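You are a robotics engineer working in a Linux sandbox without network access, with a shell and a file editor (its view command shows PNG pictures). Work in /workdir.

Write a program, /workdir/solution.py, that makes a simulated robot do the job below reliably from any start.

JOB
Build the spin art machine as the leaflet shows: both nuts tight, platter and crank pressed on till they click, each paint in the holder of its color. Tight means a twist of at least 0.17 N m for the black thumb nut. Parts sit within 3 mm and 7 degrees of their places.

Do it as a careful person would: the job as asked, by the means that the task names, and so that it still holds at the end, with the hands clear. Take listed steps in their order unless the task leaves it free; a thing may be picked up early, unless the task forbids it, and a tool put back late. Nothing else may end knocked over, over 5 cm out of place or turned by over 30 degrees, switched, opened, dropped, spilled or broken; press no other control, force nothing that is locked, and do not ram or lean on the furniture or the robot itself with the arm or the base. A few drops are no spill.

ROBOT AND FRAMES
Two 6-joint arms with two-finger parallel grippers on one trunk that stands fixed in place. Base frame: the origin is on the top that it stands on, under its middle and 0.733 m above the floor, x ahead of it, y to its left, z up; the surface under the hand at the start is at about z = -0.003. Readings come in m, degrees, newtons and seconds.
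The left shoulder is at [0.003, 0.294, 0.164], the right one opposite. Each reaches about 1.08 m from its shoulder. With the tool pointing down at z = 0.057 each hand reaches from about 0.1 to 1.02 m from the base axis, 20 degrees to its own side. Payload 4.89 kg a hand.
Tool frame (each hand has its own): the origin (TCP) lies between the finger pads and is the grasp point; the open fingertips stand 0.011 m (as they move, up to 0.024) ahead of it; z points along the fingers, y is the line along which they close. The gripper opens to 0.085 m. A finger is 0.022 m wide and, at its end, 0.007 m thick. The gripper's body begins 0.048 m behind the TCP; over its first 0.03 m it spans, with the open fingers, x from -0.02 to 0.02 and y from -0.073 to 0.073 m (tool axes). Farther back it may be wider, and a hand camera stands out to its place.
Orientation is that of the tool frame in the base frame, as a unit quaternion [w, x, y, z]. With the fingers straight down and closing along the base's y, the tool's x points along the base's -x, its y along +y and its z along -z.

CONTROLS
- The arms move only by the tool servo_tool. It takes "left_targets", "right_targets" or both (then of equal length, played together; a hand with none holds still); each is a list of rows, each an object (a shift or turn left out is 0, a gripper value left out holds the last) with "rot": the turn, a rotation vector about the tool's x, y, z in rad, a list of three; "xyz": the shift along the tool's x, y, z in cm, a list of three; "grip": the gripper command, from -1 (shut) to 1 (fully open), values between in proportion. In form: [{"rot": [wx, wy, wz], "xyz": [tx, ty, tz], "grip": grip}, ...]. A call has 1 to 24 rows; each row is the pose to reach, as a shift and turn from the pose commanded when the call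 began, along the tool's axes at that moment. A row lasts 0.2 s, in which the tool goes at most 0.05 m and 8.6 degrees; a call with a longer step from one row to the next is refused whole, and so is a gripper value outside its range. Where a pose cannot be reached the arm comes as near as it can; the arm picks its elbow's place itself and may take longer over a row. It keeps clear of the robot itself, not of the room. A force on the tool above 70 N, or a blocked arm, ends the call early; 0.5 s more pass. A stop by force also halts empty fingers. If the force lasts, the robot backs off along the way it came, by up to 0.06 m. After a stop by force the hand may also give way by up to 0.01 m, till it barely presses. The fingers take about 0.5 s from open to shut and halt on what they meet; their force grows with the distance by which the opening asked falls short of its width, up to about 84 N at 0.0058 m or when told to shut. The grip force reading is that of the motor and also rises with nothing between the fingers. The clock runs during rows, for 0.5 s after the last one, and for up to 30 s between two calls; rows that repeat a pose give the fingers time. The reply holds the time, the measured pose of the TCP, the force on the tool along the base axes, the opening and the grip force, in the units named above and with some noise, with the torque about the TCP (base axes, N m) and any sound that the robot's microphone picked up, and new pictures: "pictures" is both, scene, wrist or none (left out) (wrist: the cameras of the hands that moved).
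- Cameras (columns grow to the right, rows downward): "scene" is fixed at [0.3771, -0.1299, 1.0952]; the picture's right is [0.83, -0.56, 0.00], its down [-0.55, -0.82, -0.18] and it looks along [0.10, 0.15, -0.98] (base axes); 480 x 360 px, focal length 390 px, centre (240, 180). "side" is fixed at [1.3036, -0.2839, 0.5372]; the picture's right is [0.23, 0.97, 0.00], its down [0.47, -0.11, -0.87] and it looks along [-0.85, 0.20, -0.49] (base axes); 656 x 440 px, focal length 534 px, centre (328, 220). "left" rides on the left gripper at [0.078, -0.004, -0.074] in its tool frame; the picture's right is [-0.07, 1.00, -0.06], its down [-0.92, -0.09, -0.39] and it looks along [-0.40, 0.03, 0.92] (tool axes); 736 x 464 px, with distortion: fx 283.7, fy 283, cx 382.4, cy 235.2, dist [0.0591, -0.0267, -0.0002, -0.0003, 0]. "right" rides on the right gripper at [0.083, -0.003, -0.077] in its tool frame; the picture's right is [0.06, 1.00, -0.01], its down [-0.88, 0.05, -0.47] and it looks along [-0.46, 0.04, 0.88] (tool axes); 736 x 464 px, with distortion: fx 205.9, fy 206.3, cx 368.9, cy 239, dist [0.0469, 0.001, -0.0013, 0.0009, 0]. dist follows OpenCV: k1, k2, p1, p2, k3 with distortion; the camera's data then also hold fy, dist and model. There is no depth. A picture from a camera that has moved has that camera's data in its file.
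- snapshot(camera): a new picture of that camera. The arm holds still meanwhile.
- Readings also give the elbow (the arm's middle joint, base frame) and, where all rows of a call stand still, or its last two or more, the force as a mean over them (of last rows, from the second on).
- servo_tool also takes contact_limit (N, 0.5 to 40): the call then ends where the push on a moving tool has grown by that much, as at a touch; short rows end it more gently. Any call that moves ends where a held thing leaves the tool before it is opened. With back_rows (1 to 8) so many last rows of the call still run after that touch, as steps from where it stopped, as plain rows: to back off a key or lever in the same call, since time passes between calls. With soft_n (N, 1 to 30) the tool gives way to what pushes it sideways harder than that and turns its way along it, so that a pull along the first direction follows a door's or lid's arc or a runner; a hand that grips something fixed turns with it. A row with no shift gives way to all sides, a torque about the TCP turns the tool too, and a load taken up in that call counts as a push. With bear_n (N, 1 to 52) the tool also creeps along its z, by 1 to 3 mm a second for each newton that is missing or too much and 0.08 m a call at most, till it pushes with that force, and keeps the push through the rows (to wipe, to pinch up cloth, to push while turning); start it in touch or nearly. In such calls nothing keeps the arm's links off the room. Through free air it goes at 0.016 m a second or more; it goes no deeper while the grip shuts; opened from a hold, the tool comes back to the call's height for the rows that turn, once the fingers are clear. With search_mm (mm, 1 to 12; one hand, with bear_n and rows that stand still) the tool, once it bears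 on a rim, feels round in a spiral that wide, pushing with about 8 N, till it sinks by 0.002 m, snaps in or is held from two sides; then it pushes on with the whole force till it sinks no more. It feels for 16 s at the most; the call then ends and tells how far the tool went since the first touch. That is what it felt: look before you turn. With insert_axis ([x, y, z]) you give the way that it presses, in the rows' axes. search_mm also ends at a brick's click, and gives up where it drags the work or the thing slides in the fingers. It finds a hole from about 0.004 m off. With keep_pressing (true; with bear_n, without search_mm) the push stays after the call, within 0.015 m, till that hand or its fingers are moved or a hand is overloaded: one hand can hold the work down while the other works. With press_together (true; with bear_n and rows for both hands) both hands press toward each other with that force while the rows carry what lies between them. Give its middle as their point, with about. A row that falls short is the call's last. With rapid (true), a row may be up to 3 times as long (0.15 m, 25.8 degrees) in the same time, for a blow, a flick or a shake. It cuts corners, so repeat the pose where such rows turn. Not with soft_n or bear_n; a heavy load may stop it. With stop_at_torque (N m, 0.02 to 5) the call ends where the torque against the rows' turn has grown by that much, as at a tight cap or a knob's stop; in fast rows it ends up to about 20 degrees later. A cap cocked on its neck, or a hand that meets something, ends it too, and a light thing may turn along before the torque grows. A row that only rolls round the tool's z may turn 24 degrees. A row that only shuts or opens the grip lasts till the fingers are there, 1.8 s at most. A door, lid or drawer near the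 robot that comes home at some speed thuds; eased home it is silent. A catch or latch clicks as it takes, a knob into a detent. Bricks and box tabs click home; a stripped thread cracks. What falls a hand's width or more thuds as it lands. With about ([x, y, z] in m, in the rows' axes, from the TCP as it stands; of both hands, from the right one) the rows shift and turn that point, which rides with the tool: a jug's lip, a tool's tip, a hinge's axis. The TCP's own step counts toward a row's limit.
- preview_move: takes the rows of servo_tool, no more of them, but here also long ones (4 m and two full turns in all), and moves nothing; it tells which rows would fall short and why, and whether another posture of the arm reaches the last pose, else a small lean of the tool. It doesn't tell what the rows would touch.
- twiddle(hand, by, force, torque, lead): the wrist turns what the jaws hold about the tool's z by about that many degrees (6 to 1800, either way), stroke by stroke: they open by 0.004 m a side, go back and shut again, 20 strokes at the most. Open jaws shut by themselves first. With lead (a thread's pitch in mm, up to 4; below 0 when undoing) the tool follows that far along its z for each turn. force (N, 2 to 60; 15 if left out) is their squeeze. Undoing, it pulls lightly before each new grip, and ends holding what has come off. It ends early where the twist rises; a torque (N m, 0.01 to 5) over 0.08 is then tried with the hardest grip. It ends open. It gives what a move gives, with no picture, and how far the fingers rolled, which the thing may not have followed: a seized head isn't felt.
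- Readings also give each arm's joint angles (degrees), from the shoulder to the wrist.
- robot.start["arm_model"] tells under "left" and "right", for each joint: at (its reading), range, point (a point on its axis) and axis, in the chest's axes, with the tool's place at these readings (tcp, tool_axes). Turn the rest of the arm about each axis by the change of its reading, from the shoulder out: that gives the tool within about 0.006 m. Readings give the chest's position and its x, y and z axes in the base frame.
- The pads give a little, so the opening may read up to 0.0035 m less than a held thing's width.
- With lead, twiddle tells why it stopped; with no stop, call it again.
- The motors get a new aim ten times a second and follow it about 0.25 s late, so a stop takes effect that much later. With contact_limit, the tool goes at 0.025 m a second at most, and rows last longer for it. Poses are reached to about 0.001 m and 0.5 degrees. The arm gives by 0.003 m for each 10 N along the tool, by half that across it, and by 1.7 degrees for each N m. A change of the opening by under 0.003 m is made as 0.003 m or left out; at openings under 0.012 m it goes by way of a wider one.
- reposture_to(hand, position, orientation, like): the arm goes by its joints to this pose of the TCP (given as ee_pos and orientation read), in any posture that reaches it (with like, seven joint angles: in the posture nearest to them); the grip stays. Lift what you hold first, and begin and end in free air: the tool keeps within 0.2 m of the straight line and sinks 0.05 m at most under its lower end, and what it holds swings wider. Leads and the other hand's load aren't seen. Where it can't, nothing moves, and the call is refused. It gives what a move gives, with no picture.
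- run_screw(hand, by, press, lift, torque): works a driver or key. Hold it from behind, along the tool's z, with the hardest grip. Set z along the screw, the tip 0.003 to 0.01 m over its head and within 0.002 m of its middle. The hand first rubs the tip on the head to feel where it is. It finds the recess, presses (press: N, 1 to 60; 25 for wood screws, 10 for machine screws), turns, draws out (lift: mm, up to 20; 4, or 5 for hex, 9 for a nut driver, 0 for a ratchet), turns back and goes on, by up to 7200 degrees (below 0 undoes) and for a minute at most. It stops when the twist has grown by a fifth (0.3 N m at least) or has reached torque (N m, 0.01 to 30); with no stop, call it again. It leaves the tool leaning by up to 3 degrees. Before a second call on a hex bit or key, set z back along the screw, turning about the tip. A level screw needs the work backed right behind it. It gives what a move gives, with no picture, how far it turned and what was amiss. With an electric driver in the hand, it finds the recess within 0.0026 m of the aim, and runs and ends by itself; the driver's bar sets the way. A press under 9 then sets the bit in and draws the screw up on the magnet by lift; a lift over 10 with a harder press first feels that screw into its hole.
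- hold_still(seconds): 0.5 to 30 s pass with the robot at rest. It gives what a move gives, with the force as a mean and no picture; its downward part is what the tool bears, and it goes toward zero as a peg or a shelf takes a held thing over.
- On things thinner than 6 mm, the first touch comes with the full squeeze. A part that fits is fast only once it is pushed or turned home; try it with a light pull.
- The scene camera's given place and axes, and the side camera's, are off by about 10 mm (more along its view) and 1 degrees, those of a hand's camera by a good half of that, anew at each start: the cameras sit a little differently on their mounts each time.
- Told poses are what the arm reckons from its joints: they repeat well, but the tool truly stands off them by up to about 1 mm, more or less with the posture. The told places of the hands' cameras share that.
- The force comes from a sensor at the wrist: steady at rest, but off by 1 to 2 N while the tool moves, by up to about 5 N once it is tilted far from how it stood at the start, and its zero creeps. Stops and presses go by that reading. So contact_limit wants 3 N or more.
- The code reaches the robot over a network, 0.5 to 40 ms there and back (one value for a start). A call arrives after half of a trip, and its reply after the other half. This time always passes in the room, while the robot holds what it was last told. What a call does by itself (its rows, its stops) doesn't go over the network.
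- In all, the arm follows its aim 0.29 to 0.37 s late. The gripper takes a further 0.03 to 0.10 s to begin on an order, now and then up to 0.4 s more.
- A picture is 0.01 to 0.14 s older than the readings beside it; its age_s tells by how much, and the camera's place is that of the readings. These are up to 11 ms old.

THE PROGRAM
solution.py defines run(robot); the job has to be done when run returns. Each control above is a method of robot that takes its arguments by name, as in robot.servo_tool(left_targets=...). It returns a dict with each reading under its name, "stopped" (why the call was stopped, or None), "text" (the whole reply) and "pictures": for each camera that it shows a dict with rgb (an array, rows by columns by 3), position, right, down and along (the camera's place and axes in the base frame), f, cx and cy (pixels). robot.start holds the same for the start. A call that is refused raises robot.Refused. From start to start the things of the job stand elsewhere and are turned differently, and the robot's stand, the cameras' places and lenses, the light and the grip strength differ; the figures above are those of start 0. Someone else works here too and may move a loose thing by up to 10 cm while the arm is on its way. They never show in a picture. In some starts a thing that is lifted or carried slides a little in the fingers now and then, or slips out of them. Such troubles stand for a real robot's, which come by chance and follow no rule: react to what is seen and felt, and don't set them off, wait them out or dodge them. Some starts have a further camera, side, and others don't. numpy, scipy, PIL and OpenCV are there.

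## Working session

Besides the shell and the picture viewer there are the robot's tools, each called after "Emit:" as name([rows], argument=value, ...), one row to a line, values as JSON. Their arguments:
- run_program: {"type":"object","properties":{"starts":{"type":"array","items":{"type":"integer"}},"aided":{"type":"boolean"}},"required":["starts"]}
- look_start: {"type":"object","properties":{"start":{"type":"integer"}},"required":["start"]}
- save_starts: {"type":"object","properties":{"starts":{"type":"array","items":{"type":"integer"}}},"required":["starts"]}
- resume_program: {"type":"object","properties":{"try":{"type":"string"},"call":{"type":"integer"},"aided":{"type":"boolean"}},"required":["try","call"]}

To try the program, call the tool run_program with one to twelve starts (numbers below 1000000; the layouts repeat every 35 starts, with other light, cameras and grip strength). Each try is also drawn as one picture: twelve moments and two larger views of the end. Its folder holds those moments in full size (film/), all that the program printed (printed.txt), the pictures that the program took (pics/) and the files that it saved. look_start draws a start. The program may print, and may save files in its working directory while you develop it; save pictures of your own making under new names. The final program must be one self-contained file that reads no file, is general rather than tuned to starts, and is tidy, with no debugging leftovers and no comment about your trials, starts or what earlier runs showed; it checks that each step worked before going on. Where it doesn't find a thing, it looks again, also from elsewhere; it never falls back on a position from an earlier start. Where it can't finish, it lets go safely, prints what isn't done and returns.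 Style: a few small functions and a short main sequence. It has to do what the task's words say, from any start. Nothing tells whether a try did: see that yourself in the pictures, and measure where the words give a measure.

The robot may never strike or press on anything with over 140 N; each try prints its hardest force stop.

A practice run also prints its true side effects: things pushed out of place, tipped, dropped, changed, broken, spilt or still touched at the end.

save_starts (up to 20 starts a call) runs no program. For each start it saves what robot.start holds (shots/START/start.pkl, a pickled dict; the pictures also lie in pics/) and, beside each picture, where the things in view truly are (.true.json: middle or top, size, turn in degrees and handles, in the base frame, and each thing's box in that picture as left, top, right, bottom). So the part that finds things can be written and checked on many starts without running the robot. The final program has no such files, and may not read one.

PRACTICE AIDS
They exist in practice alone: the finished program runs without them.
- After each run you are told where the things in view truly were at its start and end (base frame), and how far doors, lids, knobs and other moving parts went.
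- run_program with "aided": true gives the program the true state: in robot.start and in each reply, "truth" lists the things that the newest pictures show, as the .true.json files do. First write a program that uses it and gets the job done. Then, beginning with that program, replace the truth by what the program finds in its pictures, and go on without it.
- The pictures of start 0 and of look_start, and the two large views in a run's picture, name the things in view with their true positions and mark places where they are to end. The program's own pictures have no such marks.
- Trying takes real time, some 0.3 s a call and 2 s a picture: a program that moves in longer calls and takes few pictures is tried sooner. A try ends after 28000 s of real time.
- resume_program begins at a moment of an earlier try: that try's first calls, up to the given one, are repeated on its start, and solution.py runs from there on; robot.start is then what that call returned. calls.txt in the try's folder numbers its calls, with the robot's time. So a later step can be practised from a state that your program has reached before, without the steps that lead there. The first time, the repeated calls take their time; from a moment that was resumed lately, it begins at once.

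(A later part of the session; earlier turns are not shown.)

```bash
cd /workdir/dev; cat src/e_bench.py src/b_arm.py
```

```text
# ---------------------------------------------------------------- the bench

CALIBRATING = (0.02, 0.02, 0.01, 0.002, 0.002, 0.1, 0.04, 0.008, 0.008, 0.012, 0.015, 0.015, 0.015)
LEANS = [-Z] + [-(turn(Z, way) @ turn(Y, by))[:3, 2] for by in (14, 27, 40) for way in range(0, 360, 30)]
ALL_ROUND = -135, -45, 45, 135
SURE, LIKELY = 0.5, 0.36


def coolness(view):
    return np.log((view.image[..., 2] + 8) / (view.image[..., 0] + 8))


def paleness(view):
    return np.log(view.image[..., 1] + 8) - coolness(view) / 2


def levelled(body):
    return body.at(pose(body.position) @ turn(Z, heading(body.frame[:3, 0])))


def prop_of(leaflet):
    return Body("leaflet", LEAFLET_PROP, leaflet.frame @ inverse(LEAFLET_LEAN), margin=0.01)


def fit_base(base, far, near, slack):
    """Fits the plate's outline, then tells its ends apart by what stands on it."""
    plate = replace(base, shape=BASE[:1])
    for views in far or near, far + near:
        plate = fit(plate, views, (12, 10, 8, 6, 4, 3), slack)
    ways = [replace(plate, shape=BASE[1:], frame=turned_about(plate.frame, turn(Z, by), plate.middle))
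            for by in (0, 180)]
    base = replace(max(ways, key=lambda way: support(way, near)), shape=BASE)
    return levelled(fit(base, far + near, (6, 5, 4, 3, 2, 2), slack))


def find_plank(body, colour, spot, level, views):
    """Finds a long flat part: flat on the board if it lies so, else canted, or with one end or both propped up."""
    best, tints = (0.0, body), [colour(view) for view in views]
    for low, high in itertools.combinations_with_replacement((0, 0.02, 0.045, 0.07), 2):
        propped = body.at(shift(z=level + (low + high) / 2) @ turn(Y, heading((0.3, high - low))))
        rough = scan(views, colour, propped, spot, range(0, 360, 3), 0)
        for cant in 0, 80, -80:
            found = body.at(shift(z=0.015 * bool(cant)) @ rough.frame @ turn(X, cant))
            found = fit(found, views, (10, 8, 6, 4, 3, 2))
            found = fit(levelled(found), views, (2, 2), LEVEL) if tilt(found.frame) < 2 else fit(found, views)
            best = top([best, (rating(found, views, tints), found)])[0]
            if best[0] > 0.65:
                return best
    return best


class Bench:
    """The arms and all that is known of the workplace. Fitted parts are kept in the base's frame."""

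    def __init__(self, robot):
        self.arms = [Arm(robot, side) for side in ("left", "right")]
        self.base = Body("base", BASE, shift(z=0.022), 0.96 * MM, 0.0015)
        self.board = Body("work board", BOARD, shift(z=0.008), margin=0.0015)
        self.leaflet = self.leaflet_home = Body("leaflet", LEAFLET, LEAFLET_LEAN, margin=0.01)
        self.loose, self.fitted, self.false_leads, self.tried_holds = {}, {}, [], []
        self.seats = {name: part.seat for name, part in PARTS.items()}
        self.random = np.random.default_rng(0)

    @property
    def regrip_price(self):
        """The price of setting a part down to take it anew. It grows with the holds that have been tried on it."""
        return 7 * max(1, len(self.tried_holds) - 2)

    def machine(self):
        return [self.base] + [body.at(self.base.frame @ body.frame) for body in self.fitted.values()]

    def things(self):
        return [*self.machine(), self.leaflet, *self.loose.values()]

    def ground(self):
        return [self.board, replace(self.board, name="table", shape=TABLE)]

    def obstacles(self, arm):
        room = [*self.ground(), prop_of(self.leaflet), Body("trunk", TRUNK, margin=0.02)]
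        return room + self.things() + [other.envelope(other.rest) for other in self.arms if other is not arm]

    def park(self, arm):
        if norm(arm.tool[:3, 3] - arm.rest[:3, 3]) > 0.02:
            arm.travel(arm.rest, self.obstacles(arm))

    def go(self, arm, goal, gap=None):
        for other in self.arms:
            if other is not arm:
                self.park(other)
        arm.travel(goal, self.obstacles(arm), gap)

    def inspect(self, point, distance, arms=None, rolls=(-110, 0, 110), pointing=-Z):
        """Pictures of a point from all round, by whichever free arm gets there best."""
        obstacles = {arm: self.obstacles(arm) for arm in arms or self.arms}
        choices = [(10 * norm(point[:2] - arm.hub[:2]) + 10 * norm(lean - pointing) + 100 * more,
                    (arm, point - (distance + more) * lean, lean))
                   for arm in obstacles for lean in LEANS for more in (0, 0.04, 0.09, 0.16)]
        c, (arm, place, lean) = cheapest(choices, lambda choice: max(
            choice[0].crowding(choice[0].rolled(*choice[1:], roll), obstacles[choice[0]], WIDE, 0.01)
            for roll in np.linspace(rolls[0], rolls[-1], 5)))
        log('inspect', point.round(3), arm.side, 'cost %.0f dist %.2f' % (c, norm(place - point)), lean.round(2))  #D
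        rolls, views = sorted(rolls, reverse=bool(arm.roll(arm.tool) > 0)), []
        first = np.clip(arm.roll(arm.tool), min(rolls), max(rolls))
        self.go(arm, arm.rolled(place, lean, first), None if arm.load else WIDE)
        for roll in rolls:
            arm.spin(roll)
            views.append(arm.look())
        return views

    def look_from_above(self):
        """First pictures, from above anything that may stand on the table."""
        views = []
        for arm in sorted(self.arms, key=lambda a: -a.sign * a.tool[1, 3]):
            arm.move(shift(z=0.42 - arm.tool[2, 3]) @ arm.tool, WIDE)
            arm.move(arm.rolled(np.array([0.36, -arm.sign * 0.18, 0.42]) + self.random.normal(0, 0.005, 3), -Z, 0))
        for arm, roll in itertools.product(self.arms, ALL_ROUND):
            arm.spin(roll + self.random.uniform(-15, 15))
            views.append(arm.look())
        return views

    def find_leaflet(self, views):
        behind = -self.base.frame[:3, 1] * np.sign(self.base.frame[:3, 1] @ self.base.position)
        sheet = scan(views, coolness, self.leaflet.at(shift(z=self.base.position[2] - 0.027) @ LEAFLET_LEAN),
                     self.base.position + 0.27 * behind, heading(behind) - 90 + np.arange(-30, 31, 2))
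        return fit(sheet, views, (12, 10, 8, 6, 4, 3), LEVEL, prop_of(sheet).frame)

    def note_leaflet(self, views):
        self.leaflet = self.leaflet_home = self.find_leaflet(views)
        log('leaflet', prop_of(self.leaflet).position.round(3), heading(self.leaflet.frame[:3, 0]).round(), '%.2f' % support(self.leaflet, views))  #D
        self.choose_rests()

    def refind_leaflet(self):
        views = self.inspect(prop_of(self.leaflet).point(y=-200), 0.36, None, ALL_ROUND)
        log('  expected', prop_of(self.leaflet).position.round(3), '%.2f' % support(self.leaflet, views), view=views[1], bodies=[self.leaflet])  #D
        with suppress(Trouble):
            sheet = self.find_leaflet(views)
            log('leaflet', prop_of(sheet).position.round(3), heading(sheet.frame[:3, 0]).round(), '%.2f' % support(sheet, views))  #D
            if support(sheet, views) > 0.3:
                self.leaflet = sheet
        self.choose_rests()

    def choose_rests(self):
        """Each arm rests high and to its own side, but with its shoulder well clear of the leaflet."""
        for arm in self.arms:
            obstacles = self.obstacles(arm) + [replace(at, margin=0.035) for at in {self.leaflet, self.leaflet_home}]
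            rests = [(-out / 5, arm.rolled(arm.hub + apply(turn(Z, -arm.sign * out), (0.27, arm.sign * 0.134, 0.39)),
                                           -Z, 0)) for out in range(-25, 26, 5)]
            arm.rest = cheapest(rests, lambda rest: arm.crowding(rest, obstacles))[1]

    def calibrate(self, arm, far):
        """Finds the camera's true mount, and the base's pose and size, from shifted and tilted views of the base."""
        out = unit((self.base.position - arm.hub) * (1, 1, 0))
        near = [view for x in (-80, 80) for view in self.inspect(self.base.point(x, -20), 0.17, [arm])]
        for way in -75, 75:
            near += self.inspect(self.base.point(y=-20), 0.16, [arm], (-55, 55), apply(turn(Z, way), 0.5 * out) - Z)
        base = fit_base(self.base, [view for view in far if view.arm is arm], near, CALIBRATING)
        log('calibrated', arm.side, (arm.mount * 1e3).round(), base.point(y=-20).round(4), '%.4f' % (base.scale * 1e3), '%.2f' % support(base, near))  #D
        if support(base, near) < LIKELY:
            arm.mount = np.zeros(6)
            raise Trouble(f"the {arm.side} camera does not make out the base")
        self.base = base
        return near

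    def find_board(self, views):
        level = shift(z=self.base.point(z=-PLATE)[2])
        mat = scan(views, coolness, replace(self.board, shape=MAT, frame=level), self.base.position, range(0, 180, 2))
        views = [view.without(self.things()) for view in views]
        mat = fit(mat, views, (8, 6, 4, 2), (0.02, 0.02, 0, 0, 0, 0.1))
        self.board = replace(mat, shape=BOARD)
        points = mat.to_world(self.random.uniform(-1, 1, (400, 3)) * (400, 150, 0))
        for arm in self.arms:
            arm.grey = np.median(np.concatenate([sample(view.image, view.project(points))[view.shows(points)]
                                                 for view in views if view.arm is arm]), 0)

    def match_holders(self, views):
        """Gives each paint the holder of its colour."""
        for name in PAINTS:
            tints = [PAINTS[name](view) * view.clear for view in views]
            rims = {x: self.base.to_world(at_height(14 * circle(np.arange(12)) + (x, HOLDER_Y), 14)) for x in HOLDER_X}
            shown = {x: sum(sample(tint, view.project(rim)).sum() for view, tint in zip(views, tints))
                     for x, rim in rims.items()}
            log('holder', name, {x: round(v) for x, v in shown.items()})  #D
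            self.seats[name] = max(shown, key=shown.get), HOLDER_Y, 0

    def look_over_ends(self, middle):
        ends = sorted((middle + along * self.base.frame[:3, 0] for along in (-0.3, 0.3)), key=lambda end: end[1])
        return [view for arm, end in zip(self.arms[::-1], ends) for view in self.inspect(end, 0.3, [arm], ALL_ROUND)]

    def get_to_know(self):
        """Finds the base, the leaflet, the board and the parts, and calibrates both cameras."""
        views = self.look_from_above()
        self.base = scan(views, paleness, self.base.at(shift(z=self.base.position[2])), 0.5 * X, range(0, 180, 2))
        self.note_leaflet(views)
        views += [view for arm in self.arms for view in self.calibrate(arm, views)]
        views += self.look_over_ends(self.base.point(y=-20) + 0.04 * unit(self.base.position))
        for view in views:
            view.mask_hand()
        self.note_leaflet(views)
        self.find_board(views)
        self.match_holders(views)
        log('board', self.board.position.round(4), heading(self.board.frame[:3, 0]).round(1), 'leaflet', (self.leaflet.frame @ inverse(LEAFLET_LEAN))[:2, 3].round(3), heading(self.leaflet.frame[:3, 0]).round())  #D
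        self.take_stock(views)

    def take_stock(self, views):
        """Notes where each loose part lies; each nut is named for the post that it is nearer to."""
        self.loose = {}
        for name in PARTS:
            if name not in self.fitted:
                self.seek(name, views, self.board.position, 0.6, 0)
        nuts = [name for name in self.loose if "nut" in name]
        along_base = sorted(map(self.loose.get, nuts), key=lambda nut: self.base.to_model(nut.middle)[0])
        for name, nut in zip(nuts, along_base):
            self.loose[name] = replace(nut, name=name)

    def relief(self):
        """For each cell of the ground, the height at which a part would lie there."""
        heights = np.full(GROUND.shape[:2], self.board.position[2])
        for body in self.machine():
            flat = body.to_model(at_height(GROUND, 0))[..., :2]
            for piece in (piece for piece in body.shape if piece.r + piece.hx - piece.bore > 30):
                over = piece.distance(at_height(flat, piece.z1)) < 2
                heights[over] = np.maximum(heights[over], body.point(z=piece.z1)[2])
        return heights

    def seek(self, name, views, near, radius, effort):
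        """Looks for a part in the pictures and notes the best find. Tells how sure it is."""
        part, best, close = PARTS[name], (0.0, None), effort > 0
        body = Body(name, part.shape, scale=self.base.scale)
        allowed = (norm(GROUND - near[:2], axis=-1) < radius) & (self.board.distance(at_height(GROUND, 0)) < 0.2)
        for lead in [spot for whose, spot in self.false_leads if whose == name and not close]:
            allowed &= norm(GROUND - lead[:2], axis=-1) > 0.02
        covers = [self.leaflet] + [other for other in self.loose.values() if other.name != name]
        covers += [other for other in self.machine()[1:] if PARTS[other.name].colour == part.colour]
        covers += [replace(self.base, shape=(replace(HOLDERS[0], x=self.seats[paint][0]),))
                   for paint in PAINTS if part.colour is BLACK or (paint == name and not close)]
        views = [view.without(covers) for view in views]
        size = min(0.09, np.ptp(body.points(), axis=0).mean())
        leads = [(colour, spot) for colour in [part.colour] + [BLACK_IN_SHADE] * (part.colour is BLACK)
                 for spot in patches(views, map(colour, views), self.relief() + 0.01, size, allowed)[:7 - 3 * close]]
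        for colour, spot in leads:
            best = top([best, self.recognise(body, colour, spot, views, effort)])[0]
            log('  seek', name, spot[:2].round(3), '%.2f' % best[0], best[1] and (best[1].middle.round(4), round(tilt(best[1].frame))))  #D
            if best[0] > SURE:
                break
        if best[0] > 0.15:
            self.loose[name] = best[1]
        return best[0]

    def recognise(self, body, colour, spot, views, effort):
        level = self.board.position[2]
        views = sorted(views, key=lambda view: norm((view.eye - spot) * (1, 1, 0.5)) - view.shows([spot])[0])[:3]
        if body.shape is BRIDGE:
            return find_plank(body, colour, spot, level, views)
        over_base = self.base.distance(np.r_[spot[:2], level]) < 0.005
        heights = np.arange(0, 0.08, 0.005) if over_base else np.array([-0.012, -0.006, 0])
        finder = Finder(body, colour, spot, level + heights, views, self.ground() + self.machine())
        sureness, body = finder.best(effort)
        return sureness, finder.settled(body) if body.shape is DROPPER else body

    def locate(self, name):
        """Looks closely where the part was last seen, and over the whole table if it is not there."""
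        best = 0
        for attempt in range(9):
            if name not in self.loose:
                middle = self.board.point(*self.random.uniform(-50, 50, 2))
                self.take_stock(self.inspect(middle, 0.3, None, ALL_ROUND) + self.look_over_ends(middle))
            if name not in self.loose:
                self.false_leads = []
                continue
            last = self.loose[name]
            spot = np.r_[last.middle[:2], max(last.points()[:, 2].min(), self.board.position[2])]
            views = self.inspect(spot, 0.085 + 0.5 * np.ptp(last.points(), axis=0).max() + 0.01 * (attempt % 5))
            del self.loose[name]
            sureness = self.seek(name, views, spot, 0.15, 1 + (attempt > 2))
            best = max(best, sureness)
            if sureness < (np.clip(0.85 * best, 0.28, LIKELY) if attempt > 2 or best > LIKELY else LIKELY):
                self.loose.pop(name, None)
                self.false_leads.append((name, spot))
            elif norm(self.loose[name].middle[:2] - spot[:2]) < 0.03:
                return self.loose[name]
        raise Hopeless(f"the {name} is not to be found")

    def seat(self, name):
        return self.base.frame @ pose(np.multiply(self.seats[name], self.base.scale))

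    def confirm(self, name, arm=None):
        """Looks whether a part that was last at or over its seat sits on it, and notes it as fitted or as loose."""
        if name in self.fitted:
            body = self.fitted.pop(name)
            self.loose[name] = body.at(self.base.frame @ body.frame)
        if name not in self.loose or norm((self.loose[name].frame - self.seat(name))[:2, 3]) > 0.03:
            return False
        colour, yaw = PARTS[name].colour, heading((inverse(self.base.frame) @ self.loose[name].frame)[:3, 0])
        body = self.loose[name] = self.loose[name].at(self.seat(name) @ turn(Z, yaw))
        views = self.inspect(body.middle, 0.11 + 0.4 * np.ptp(body.points(), axis=0).max(), arm and [arm], (-70, 70))
        if not self.track_base([view.without([body]) for view in views]):
            self.refind_base(views[0].arm)
        ideal = body.at(shift(z=PARTS[name].stands_off * MM) @ self.seat(name) @ turn(Z, yaw))
        seated, raised = (fit(ideal.at(shift(z=z) @ ideal.frame), views, slack=UPRIGHT) for z in (0, 0.008))
        sureness, body = top([(presence(seated, views, colour), seated),
                              (0.85 * presence(raised, views, colour), raised)])[0]
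        off = (body.position - ideal.position) / MM
        log('  confirm %.2f' % sureness, off.round(1), view=views[0], bodies=[body, self.base])  #D
        if sureness < (0.25 if "gear" in name else 0.33) or norm(off[:2]) > 2.5 or off[2] > 3:
            return False
        self.fitted[name] = self.loose.pop(name).at(inverse(self.base.frame) @ ideal.frame)
        self.tried_holds = []
        return True

    def track_base(self, views):
        """Follows the base, which slides easily, in close pictures. Tells whether it was made out."""
        arm = views[0].arm
        views = [view.without(self.machine()[1:] + ([arm.held] if arm.load else [])) for view in views]
        base = fit(self.base, views, (8, 5, 3, 2, 2), LEVEL)
        log('  base moved', ((base.position - self.base.position) / MM).round(1), '%.2f deg sup %.2f' % (angle_between(base.frame, self.base.frame), support(base, views)), view=views[0], bodies=[base])  #D
        if support(base, views) > LIKELY:
            self.base = base
        return self.base is base

    def refind_base(self, arm):
        views = self.inspect(self.base.point(y=-20), 0.28, [arm], ALL_ROUND)
        base = scan(views, paleness, self.base.at(shift(z=self.base.position[2])), self.base.position, range(0, 180, 2))
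        base = fit_base(base, [], views, LEVEL)
        log('  base refound', ((base.position - self.base.position) / MM).round(1), '%.1f deg sup %.2f' % (angle_between(base.frame, self.base.frame), support(replace(base, shape=BASE[:1]), views)), view=views[0], bodies=[base])  #D
        if support(replace(base, shape=BASE[:1]), views) < LIKELY:
            raise Trouble("the base is not to be made out")
        self.base = base

    def hover(self, arm, aim, gap=None):
        """Goes to the pose that aim() gives over the base, and follows the base in a picture from there."""
        self.go(arm, aim(), gap)
        view = arm.look()
        if not self.track_base([view]):
            self.refind_base(arm)
            self.go(arm, aim(), gap)
        return view
# ---------------------------------------------------------------- arms

DOWN = turn(Y, 180)
WIDE = 0.085
ROLL_LIMIT = 170
UPPER_ARM, FOREARM, SIDE_OFFSET, WRIST_LINK, HAND_LENGTH = 0.425, 0.392, 0.134, 0.1, 0.242
CAMERA, CAMERA_ROOM = (0.09, 0, -0.11), 0.09
LINK_RADII = np.repeat([0.065, 0.069, 0.06, 0.046, 0.045, 0.045], 16)
FINGER = (0, 38, 22, 7.4), (8, 40, 22, 14), (39, 70, 39, 32)  # mm from and to behind the tip, width, thickness
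PALM = (Prism(0, -95, -46, hx=20, hy=68), Prism(43, -300, -67), Prism(0, -118, -82, x=-45, hx=15, hy=22),
        Prism(0, -115, -63, x=75, hx=37, hy=25))


def tip_reach(gap):
    """How far the fingertips stand ahead of the TCP."""
    return np.sqrt(0.05715 ** 2 - (gap / 2 - 0.006) ** 2) - 0.03315


def hand_model(tool, gap):
    gap = round(float(gap), 3)
    half, tip = gap / 2 / MM, tip_reach(gap) / MM
    fingers = tuple(Prism(0, tip - back, tip - front, y=side * (half + thick / 2), hx=wide / 2, hy=thick / 2)
                    for front, back, wide, thick in FINGER for side in (-1, 1))
    return Body("hand", fingers + PALM, tool, margin=0.04)


class Arm:
    """One arm: its readings, its reach and its moves. The load is the held part, in the tool's frame."""

    def __init__(self, robot, side):
        self.robot, self.side, self.reply = robot, side, robot.start
        self.sign = -1 if side == "left" else 1
        self.hub = np.add(robot.start["arm_model"][side]["point"][0], robot.start["chest position"])
        self.posture = self.read("joint angles").tolist()
        self.mount, self.grey = np.zeros(6), np.full(3, 90.0)
        self.load, self.rest, self.clicks, self.dead_ends = None, self.tool, 0, []

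    def read(self, name):
        return np.array(self.reply[f"{self.side}_{name}"], float)

    @property
    def tool(self):
        return pose(self.read("ee_pos"), Rotation.from_quat(np.roll(self.read("orientation"), -1)).as_matrix())

    @property
    def gap(self):
        return float(self.read("finger_gap"))

    @property
    def held(self):
        return self.load.at(self.tool @ self.load.frame)

    @property
    def grips(self):
        return self.gap > 0.0015 and self.read("gripper_force") > 5

    def directions(self, position, pointing):
        """The way the arm faces, its inner side and the way of its wrist link."""
        wrist = position - HAND_LENGTH * pointing - self.hub
        aside = np.arcsin(min(1.0, SIDE_OFFSET / norm(wrist[:2])))
        ahead = np.r_[circle(np.arctan2(wrist[1], wrist[0]) - self.sign * aside), 0]
        inward = self.sign * np.cross(Z, ahead)
        return ahead, inward, -self.sign * unit(np.cross(inward, pointing))

    def roll(self, tool):
        link = self.directions(tool[:3, 3], tool[:3, 2])[2]
        return -heading(-link @ tool[:3, :3])

    def rolled(self, position, pointing, roll):
        """The tool's pose with the last joint at this angle."""
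        back = -self.directions(position, pointing)[2]
        return pose(position, np.c_[back, np.cross(pointing, back), pointing]) @ turn(Z, roll)

    def links(self, tool):
        """Points along the arm's links, and a strain that grows from zero as the pose gets out of reach."""
        ahead, inward, link = self.directions(tool[:3, 3], tool[:3, 2])
        wrist, offset = tool[:3, 3] - HAND_LENGTH * tool[:3, 2] - self.hub, SIDE_OFFSET * inward
        end = wrist - WRIST_LINK * link - offset
        span, upright = np.clip(norm(end), 0.14, 0.81), np.array([ahead, Z])
        rise = np.arctan2(end[2], end @ ahead)
        rise += np.arccos((UPPER_ARM ** 2 + span ** 2 - FOREARM ** 2) / (2 * UPPER_ARM * span))
        elbow = UPPER_ARM * circle(rise) @ upright
        bend = heading(upright @ link) - heading(upright @ (end - elbow))
        strain = max(0, 10 * abs(norm(end) - span), 0.19 - norm(wrist[:2]), (abs(inward @ tool[:3, 2]) - 0.85) / 2,
                     (bend - 174) / 100, (abs(self.roll(tool)) - ROLL_LIMIT) / 100,
                     (-self.sign * heading(ahead) - 50) / 200)
        starts = [0 * offset, 1.03 * offset, elbow + offset, elbow, end - 0.2 * offset, end + offset - 0.035 * link]
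        ends = [1.18 * offset, elbow + offset, elbow, end + 0.07 * (end - elbow), end + offset, wrist]
        return self.hub + np.linspace(starts, ends, 16, axis=1).reshape(-1, 3), strain

    def envelope(self, tool):
        """The room that the arm takes while its hand points down and rolls at this place."""
        links = zip(self.links(tool)[0][::4] / MM, LINK_RADII[::4] / MM)
        x, y, z = tool[:3, 3] / MM
        ends = Prism(70, z, z + 300, x, y), Prism(115, z + 55, z + 125, x, y), Prism(80, 0, 230, *self.hub[:2] / MM)
        return Body("arm", ends + tuple(Prism(r, z - r, z + r, x, y) for (x, y, z), r in links), margin=0.03)

    def stops_near(self, tool):
        """How often the arm has been stopped within some 10 cm and 40 degrees of this pose."""
        return sum(norm((end - tool) * (1, 1, 1, 10)) < 1 for end in self.dead_ends)

    def crowding(self, tool, obstacles, gap=None, extra=0.0, with_load=False):
        """By how many mm in all the arm at this pose comes within the obstacles' margins."""
        links, total = self.links(tool)
        if total > 0.05:
            return 10 * total / MM
        hand = hand_model(tool, self.gap if gap is None else gap).points(14)
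        own = np.r_[links[:32:3], [self.hub - 0.07 * Z, self.hub - 0.13 * Z]]
        total += max(0.0, 0.115 - norm(hand[::7, None] - own, axis=2).min())
        total += max(0.0, 0.16 - norm(links[64::3, None] - own, axis=2).min())
        total += max(0.0, CAMERA_ROOM - norm(links[48:80] - apply(tool, CAMERA), axis=1).min())
        total += 0.01 * self.stops_near(tool)
        carried = [apply(tool, self.load.points(14))] if with_load and self.load else []
        points = np.concatenate([links, hand, *carried])
        radii = np.r_[LINK_RADII, np.full(len(points) - len(links), extra)]
        return (total + sum(body.intrusion(points, radii) for body in obstacles)) / MM

    def between(self, start, goal, step=0.04, step_turn=8.0):
        """Poses that lead from start to goal, round the shoulder and without taking the wrist past its stops."""
        def polar(tool):
            wrist = apply(tool, -HAND_LENGTH * Z) - self.hub
            return norm(wrist[:2]), np.arctan2(wrist[1], wrist[0]), tool[2, 3], self.roll(tool), *tool[:3, 2]

        def posed(radius, bearing, z, roll, *pointing):
            pointing = unit(np.array(pointing))
            flat = radius * circle(bearing) + (self.hub + HAND_LENGTH * pointing)[:2]
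            return self.rolled(np.r_[flat, z], pointing, roll)

        count = 1
        while True:
            path = [posed(*values) for values in np.linspace(polar(start), polar(goal), count + 1)]
            excess = max(max(norm((b - a)[:3, 3]) / step, angle_between(a, b) / step_turn)
                         for a, b in zip(path, path[1:]))
            if excess <= 1 or count > 100:
                return path[1:]
            count = 1 + int(count * excess)

    def send(self, rows, **options):
        """Plays rows. Tells whether a stop that was asked for ended them."""
        self.reply = self.robot.servo_tool(**{f"{self.side}_targets": rows}, **options)
        self.clicks += any(sound in str(self.reply.get("heard")) for sound in ("snap", "click"))
        stop = self.reply["stopped"] or ""
        if "left the tool" in stop:
            raise Trouble(f"something slipped out of the {self.side} hand")
        if "out of reach" in self.reply["text"] or "blocked" in stop or (stop and not options):
            self.dead_ends.append(self.tool)
            raise Trouble(f"the {self.side} arm was stopped: {stop or 'out of reach'}")
        return bool(stop)

    def follow(self, path, gap=None, **options):
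        grip = {} if gap is None else {"grip": float(np.clip(2 * gap / WIDE - 1, -1, 1))}
        for first in range(0, len(path), 22):
            steps = [inverse(self.tool) @ p for p in path[first:first + 22]]
            if self.send([{"xyz": (100 * s[:3, 3]).tolist(), "rot": rotvec(s).tolist(), **grip} for s in steps],
                         **options):
                return True
        return False

    def move(self, goal, gap=None, step=0.04, **options):
        return self.follow(self.between(self.tool, goal, step) + [goal] * 2, gap, **options)

    def spin(self, roll, step=22.0, sink=0.0, **options):
        """Rolls the tool about its own axis till the last joint is at this angle."""
        by = roll - self.roll(self.tool)
        shares = [*np.linspace(0, 1, 2 + int(abs(by) / step))[1:], 1.0, 1.0]
        return self.send([{"rot": [0, 0, float(np.radians(by) * s)], "xyz": [0, 0, float(100 * sink * s)]}
                          for s in shares], **options)

    def set_gap(self, gap):
        self.send([{"grip": float(np.clip(2 * gap / WIDE - 1, -1, 1))}] * 2)

    def travel(self, goal, obstacles, gap=None):
        """Goes up, across and down to the goal, as low as is safe, and if need be by way of its rest."""
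        def crowding(route):
            path = route[:1] + [p for leg in zip(route, route[1:]) for p in self.between(*leg, 0.025, 20)]
            return sum(self.crowding(p, obstacles, max(self.gap, gap or 0), 0.015, True) for p in path)

        start, routes = self.tool, []
        for z in np.arange(min(start[2, 3], goal[2, 3]), 0.58, 0.025):
            rise, drop = (shift(z=max(0, z - p[2, 3])) @ p for p in (start, goal))
            price = z * (200 if self.load else 10)
            routes += [(price, [rise, drop]), (price + (80 if self.load else 30), [rise, self.rest, drop])]
        rise, *across = cheapest(routes, crowding)[1]
        if self.load and rise[2, 3] > 0.14 and "paint" in self.load.name: log('route cost 100 z %.2f' % rise[2, 3], len(across))  #D
        if rise[2, 3] > start[2, 3] + MM:
            self.move(rise)
        for stop in across:
            self.move(stop, gap)
        if across[-1][2, 3] > goal[2, 3] + MM:
            self.move(goal)

    def unfold(self):
        """Goes to rest by the joints, from a posture that no straight move gets out of."""
        turned = np.roll(Rotation.from_matrix(self.rest[:3, :3]).as_quat(), 1)
        self.reply = self.robot.reposture_to(hand=self.side, position=self.rest[:3, 3].tolist(),
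                                             orientation=turned.tolist(), like=self.posture)

    def look(self):
        return View(self.robot.snapshot(camera=self.side)["pictures"][self.side], self, self.tool, self.gap)
```

```bash
cd /workdir; sed -n '880,896p' runs/021_start188/calls.txt | cut -c1-400; grep -h "set down" runs/021_start*/log.txt runs/017_start*/log.txt -B4 | grep -E "grasp |set down" | grep -v before | cut -c1-150 | head -90
```

```text
 355 1043 set down crank [ 0.577 -0.348  0.018] cost 32.4 tilt 90 tooltilt 24
 465 1404 set down crank [0.256 0.108 0.018] cost 33.5 tilt 90 tooltilt 20
 484 1451 set down crank [ 0.577 -0.307  0.01 ] cost 1.2 tilt 0 tooltilt 35
 185  318 set down bridge [ 0.531 -0.358  0.003] cost 0.1 tilt 0 tooltilt 0
 367  950 set down crank [ 0.468 -0.331  0.003] cost 1.2 tilt 0 tooltilt 62
 515 1221 set down blue paint [0.589 0.175 0.015] cost 33.1 tilt 90 tooltilt 20
 354  954 set down crank [ 0.637 -0.229  0.014] cost 33.4 tilt 90 tooltilt 6
 372  998 set down crank [ 0.631 -0.219  0.006] cost 1.2 tilt 0 tooltilt 62
 213  356 set down first nut [ 0.46  -0.254  0.022] cost 33.0 tilt 90 tooltilt 1
 388  997 set down crank [ 0.494 -0.257  0.01 ] cost 1.2 tilt 0 tooltilt 62
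 340  884 set down crank [0.507 0.211 0.005] cost 1.3 tilt 0 tooltilt 35
 358 1048 set down crank [ 0.675 -0.081  0.011] cost 32.9 tilt 90 tooltilt 60
 377 1094 set down crank [ 0.668 -0.025  0.012] cost 32.9 tilt 90 tooltilt 28
 394 1132 set down crank [ 0.669 -0.099  0.011] cost 32.8 tilt 90 tooltilt 28
 412 1172 set down crank [ 0.674 -0.072  0.012] cost 32.9 tilt 90 tooltilt 28
 430 1213 set down crank [0.55  0.186 0.003] cost 1.4 tilt 0 tooltilt 54
 379 1082 set down crank [ 0.654 -0.029  0.012] cost 32.5 tilt 90 tooltilt 1
 397 1122 set down crank [ 0.496 -0.243  0.003] cost 1.2 tilt 0 tooltilt 62
 378 1014 set down crank [ 0.494 -0.269  0.012] cost 1.2 tilt 0 tooltilt 62
 348  969 set down crank [ 0.472 -0.32   0.01 ] cost 1.2 tilt 0 tooltilt 62
 372 1020 set down crank [ 0.455 -0.294  0.01 ] cost 11.2 tilt 0 tooltilt 8
 520 1273 set down blue paint [0.533 0.246 0.021] cost 33.1 tilt 90 tooltilt 20
 273  698 set down second nut [ 0.721 -0.182  0.021] cost 34.0 tilt 90 tooltilt 20
 292  741 set down second nut [ 0.74  -0.183  0.01 ] cost 1.2 tilt 0 tooltilt 62
 397 1161 set down crank [0.268 0.109 0.018] cost 32.4 tilt 90 tooltilt 51
 416 1207 set down crank [0.306 0.114 0.01 ] cost 1.4 tilt 0 tooltilt 62
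 267  667 set down second nut [0.586 0.237 0.017] cost 33.1 tilt 90 tooltilt 20
 449 1203 set down crank [ 0.471 -0.255  0.006] cost 1.2 tilt 0 tooltilt 62
 538 1355 set down red paint [0.443 0.297 0.006] cost 1.1 tilt 0 tooltilt 62
 292  725 set down second nut [0.637 0.241 0.005] cost 1.2 tilt 0 tooltilt 62
 388 1051 set down crank [ 0.493 -0.278  0.005] cost 1.2 tilt 0 tooltilt 62
 349  978 grasp crank at [ 0.8006 -0.3018  0.0176] tilt 91 left cost 34.9 pitch 90 tooltilt 26 gripz 16.6 crowd 0.0 leaf 0
 355 1000 set down crank [ 0.604 -0.324  0.017] cost 20.7 tilt 90 tooltilt 24
 372 1039 grasp crank at [ 0.6044 -0.3241  0.0167] tilt 91 left cost 19.1 pitch 54 tooltilt 37 gripz 15 crowd 0.0 leaf 0
 379 1061 set down crank [ 0.562 -0.323  0.009] cost -9.3 tilt 0 tooltilt 54
 418 1045 grasp crank at [ 0.6621 -0.3461  0.0117] tilt 90 right cost 16.1 pitch 62 tooltilt 28 gripz 10 crowd 0.0 leaf 0
 424 1062 set down crank [ 0.488 -0.327  0.004] cost -9.3 tilt 0 tooltilt 62
 358  917 grasp crank at [ 0.6734 -0.4025  0.0109] tilt 89 right cost 16.6 pitch 45 tooltilt 44 gripz 10 crowd 0.0 leaf 0
 363  930 set down crank [ 0.462 -0.351  0.003] cost -9.2 tilt 0 tooltilt 45
 504 1170 grasp blue paint at [ 7.927e-01  1.768e-01 -1.000e-04] tilt 87 left cost 38.0 pitch -110 tooltilt 23 gripz 18 crowd 0.0 leaf 9
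 509 1186 set down blue paint [0.492 0.236 0.014] cost 20.8 tilt 90 tooltilt 20
  97  167 grasp purple gear at [ 0.372  -0.3459  0.0083] tilt 101 right cost 27.8 pitch -110 tooltilt 17 gripz 28 crowd 0.0 leaf 10
 103  185 set down purple gear [0.586 0.214 0.018] cost 24.2 tilt 90 tooltilt 20
 118  218 grasp purple gear at [0.5904 0.2125 0.0213] tilt 102 left cost 27.9 pitch -90 tooltilt 12 gripz 28 crowd 0.0 leaf 0
 123  234 set down purple gear [0.675 0.244 0.019] cost 21.2 tilt 90 tooltilt 0
 134  249 grasp purple gear at [0.6724 0.2408 0.0214] tilt 103 left cost 28.5 pitch -90 tooltilt 13 gripz 28 crowd 0.0 leaf 0
 140  269 set down purple gear [0.656 0.256 0.018] cost 22.0 tilt 90 tooltilt 1
 151  284 grasp purple gear at [0.659  0.2529 0.0211] tilt 102 left cost 28.4 pitch 90 tooltilt 12 gripz 28 crowd 0.0 leaf 0
 156  299 set down purple gear [0.662 0.255 0.02 ] cost 21.8 tilt 90 tooltilt 1
 167  314 grasp purple gear at [0.6597 0.2511 0.021 ] tilt 103 left cost 35.4 pitch -90 tooltilt 13 gripz 28 crowd 0.0 leaf 0
 172  329 set down purple gear [0.664 0.256 0.019] cost 22.0 tilt 90 tooltilt 1
 185  348 grasp purple gear at [0.6555 0.2531 0.0205] tilt 102 left cost 42.9 pitch 110 tooltilt 8 gripz 28 crowd 0.0 leaf 0
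 190  362 set down purple gear [0.658 0.257 0.02 ] cost 21.9 tilt 90 tooltilt 20
 201  378 grasp purple gear at [0.6566 0.2523 0.0211] tilt 103 left cost 49.9 pitch 75 tooltilt 28 gripz 28 crowd 0.0 leaf 0
 207  398 set down purple gear [0.662 0.222 0.007] cost -8.6 tilt 13 tooltilt 62
 466 1219 grasp crank at [ 0.6683 -0.3541  0.0115] tilt 91 right cost 16.3 pitch 62 tooltilt 29 gripz 15 crowd 0.0 leaf 0
 472 1236 set down crank [ 0.637 -0.331  0.003] cost 2.0 tilt 0 tooltilt 62
 343  924 grasp crank at [ 0.6407 -0.2677  0.0134] tilt 91 left cost 32.8 pitch 90 tooltilt 4 gripz 6.6 crowd 0.0 leaf 0
 348  944 set down crank [ 0.652 -0.209  0.014] cost 20.7 tilt 90 tooltilt 6
 359  962 grasp crank at [ 0.6521 -0.2101  0.0138] tilt 90 left cost 19.0 pitch 54 tooltilt 36 gripz 15 crowd 0.0 leaf 0
 364  976 set down crank [ 0.609 -0.248  0.006] cost -9.3 tilt 0 tooltilt 54
 207  337 grasp first nut at [ 0.7472 -0.0899  0.0098] tilt 90 right cost 29.3 pitch -75 tooltilt 15 gripz 2.5 crowd 0.0 leaf 0
 212  351 set down first nut [ 0.481 -0.256  0.022] cost 20.8 tilt 90 tooltilt 15
 382  980 grasp crank at [ 0.7492 -0.3525  0.007 ] tilt 92 right cost 16.9 pitch 54 tooltilt 38 gripz 10 crowd 0.0 leaf 0
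 387  996 set down crank [ 0.504 -0.257  0.01 ] cost -9.3 tilt 0 tooltilt 54
 369  899 grasp crank at [ 0.6219 -0.4783  0.014 ] tilt 92 right cost 18.2 pitch -35 tooltilt 57 gripz 10 crowd 0.7 leaf 0
 374  913 set down crank [ 0.526 -0.331  0.005] cost -9.2 tilt 0 tooltilt 35
 411  972 grasp crank at [ 0.4644 -0.2808  0.0142] tilt 81 right cost 13.7 pitch 62 tooltilt 19 gripz 15 crowd 0.0 leaf 0
 416  984 set down crank [ 0.589 -0.342  0.005] cost -9.0 tilt 0 tooltilt 62
 390 1070 grasp crank at [ 0.7555 -0.402   0.0103] tilt 91 left cost 35.8 pitch 90 tooltilt 36 gripz 16.6 crowd 0.0 leaf 0
 395 1090 set down crank [ 0.667 -0.269  0.014] cost 24.9 tilt 90 tooltilt 42
 406 1111 grasp crank at [ 0.6662 -0.269   0.0138] tilt 89 left cost 19.1 pitch 62 tooltilt 27 gripz 10 crowd 0.0 leaf 0
 411 1125 set down crank [ 0.641 -0.247  0.006] cost -9.1 tilt 0 tooltilt 62
 479 1266 set down platter [ 0.597 -0.313  0.006] cost -9.3 tilt 0 tooltilt 12
 268  670 grasp second nut at [0.2394 0.3    0.0081] tilt 89 left cost 25.1 pitch 110 tooltilt 21 gripz 2.5 crowd 0.0 leaf 0
 275  687 set down second nut [ 0.74  -0.171  0.021] cost 20.9 tilt 90 tooltilt 20
 288  714 grasp second nut at [ 0.7399 -0.1704  0.0208] tilt 89 left cost 22.0 pitch 62 tooltilt 31 gripz 2.5 crowd 0.0 leaf 0
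 294  739 set down second nut [ 0.733 -0.166  0.01 ] cost -8.8 tilt 0 tooltilt 62
 389 1091 grasp crank at [ 0.8407 -0.3539  0.0137] tilt 91 left cost 44.1 pitch 90 tooltilt 48 gripz 16.6 crowd 1.3 leaf 0
 396 1119 set down crank [0.29  0.127 0.018] cost 20.8 tilt 90 tooltilt 51
 409 1144 grasp crank at [0.2901 0.1271 0.0184] tilt 81 left cost 13.3 pitch -35 tooltilt 46 gripz 10 crowd 0.0 leaf 0
 415 1159 set down crank [0.296 0.081 0.01 ] cost -9.3 tilt 0 tooltilt 35
 265  660 grasp second nut at [0.6545 0.0953 0.0037] tilt 91 left cost 29.9 pitch -110 tooltilt 19 gripz 2.5 crowd 0.0 leaf 0
 270  675 set down second nut [0.559 0.276 0.017] cost 21.0 tilt 90 tooltilt 20
 287  707 grasp second nut at [0.6009 0.238  0.0165] tilt 90 left cost 16.4 pitch 62 tooltilt 28 gripz 2.5 crowd 0.0 leaf 2
 293  735 set down second nut [0.549 0.264 0.005] cost -9.1 tilt 0 tooltilt 62
 411 1133 grasp crank at [ 0.6275 -0.3014  0.0136] tilt 90 right cost 16.1 pitch 62 tooltilt 28 gripz 10 crowd 0.0 leaf 0
 416 1145 set down crank [ 0.468 -0.271  0.005] cost -9.3 tilt 0 tooltilt 62
 503 1293 grasp red paint at [0.4524 0.4454 0.0027] tilt 88 left cost 13.4 pitch 62 tooltilt 26 gripz 18 crowd 0.0 leaf 0
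 508 1305 set down red paint [0.412 0.275 0.005] cost -9.3 tilt 0 tooltilt 62
```

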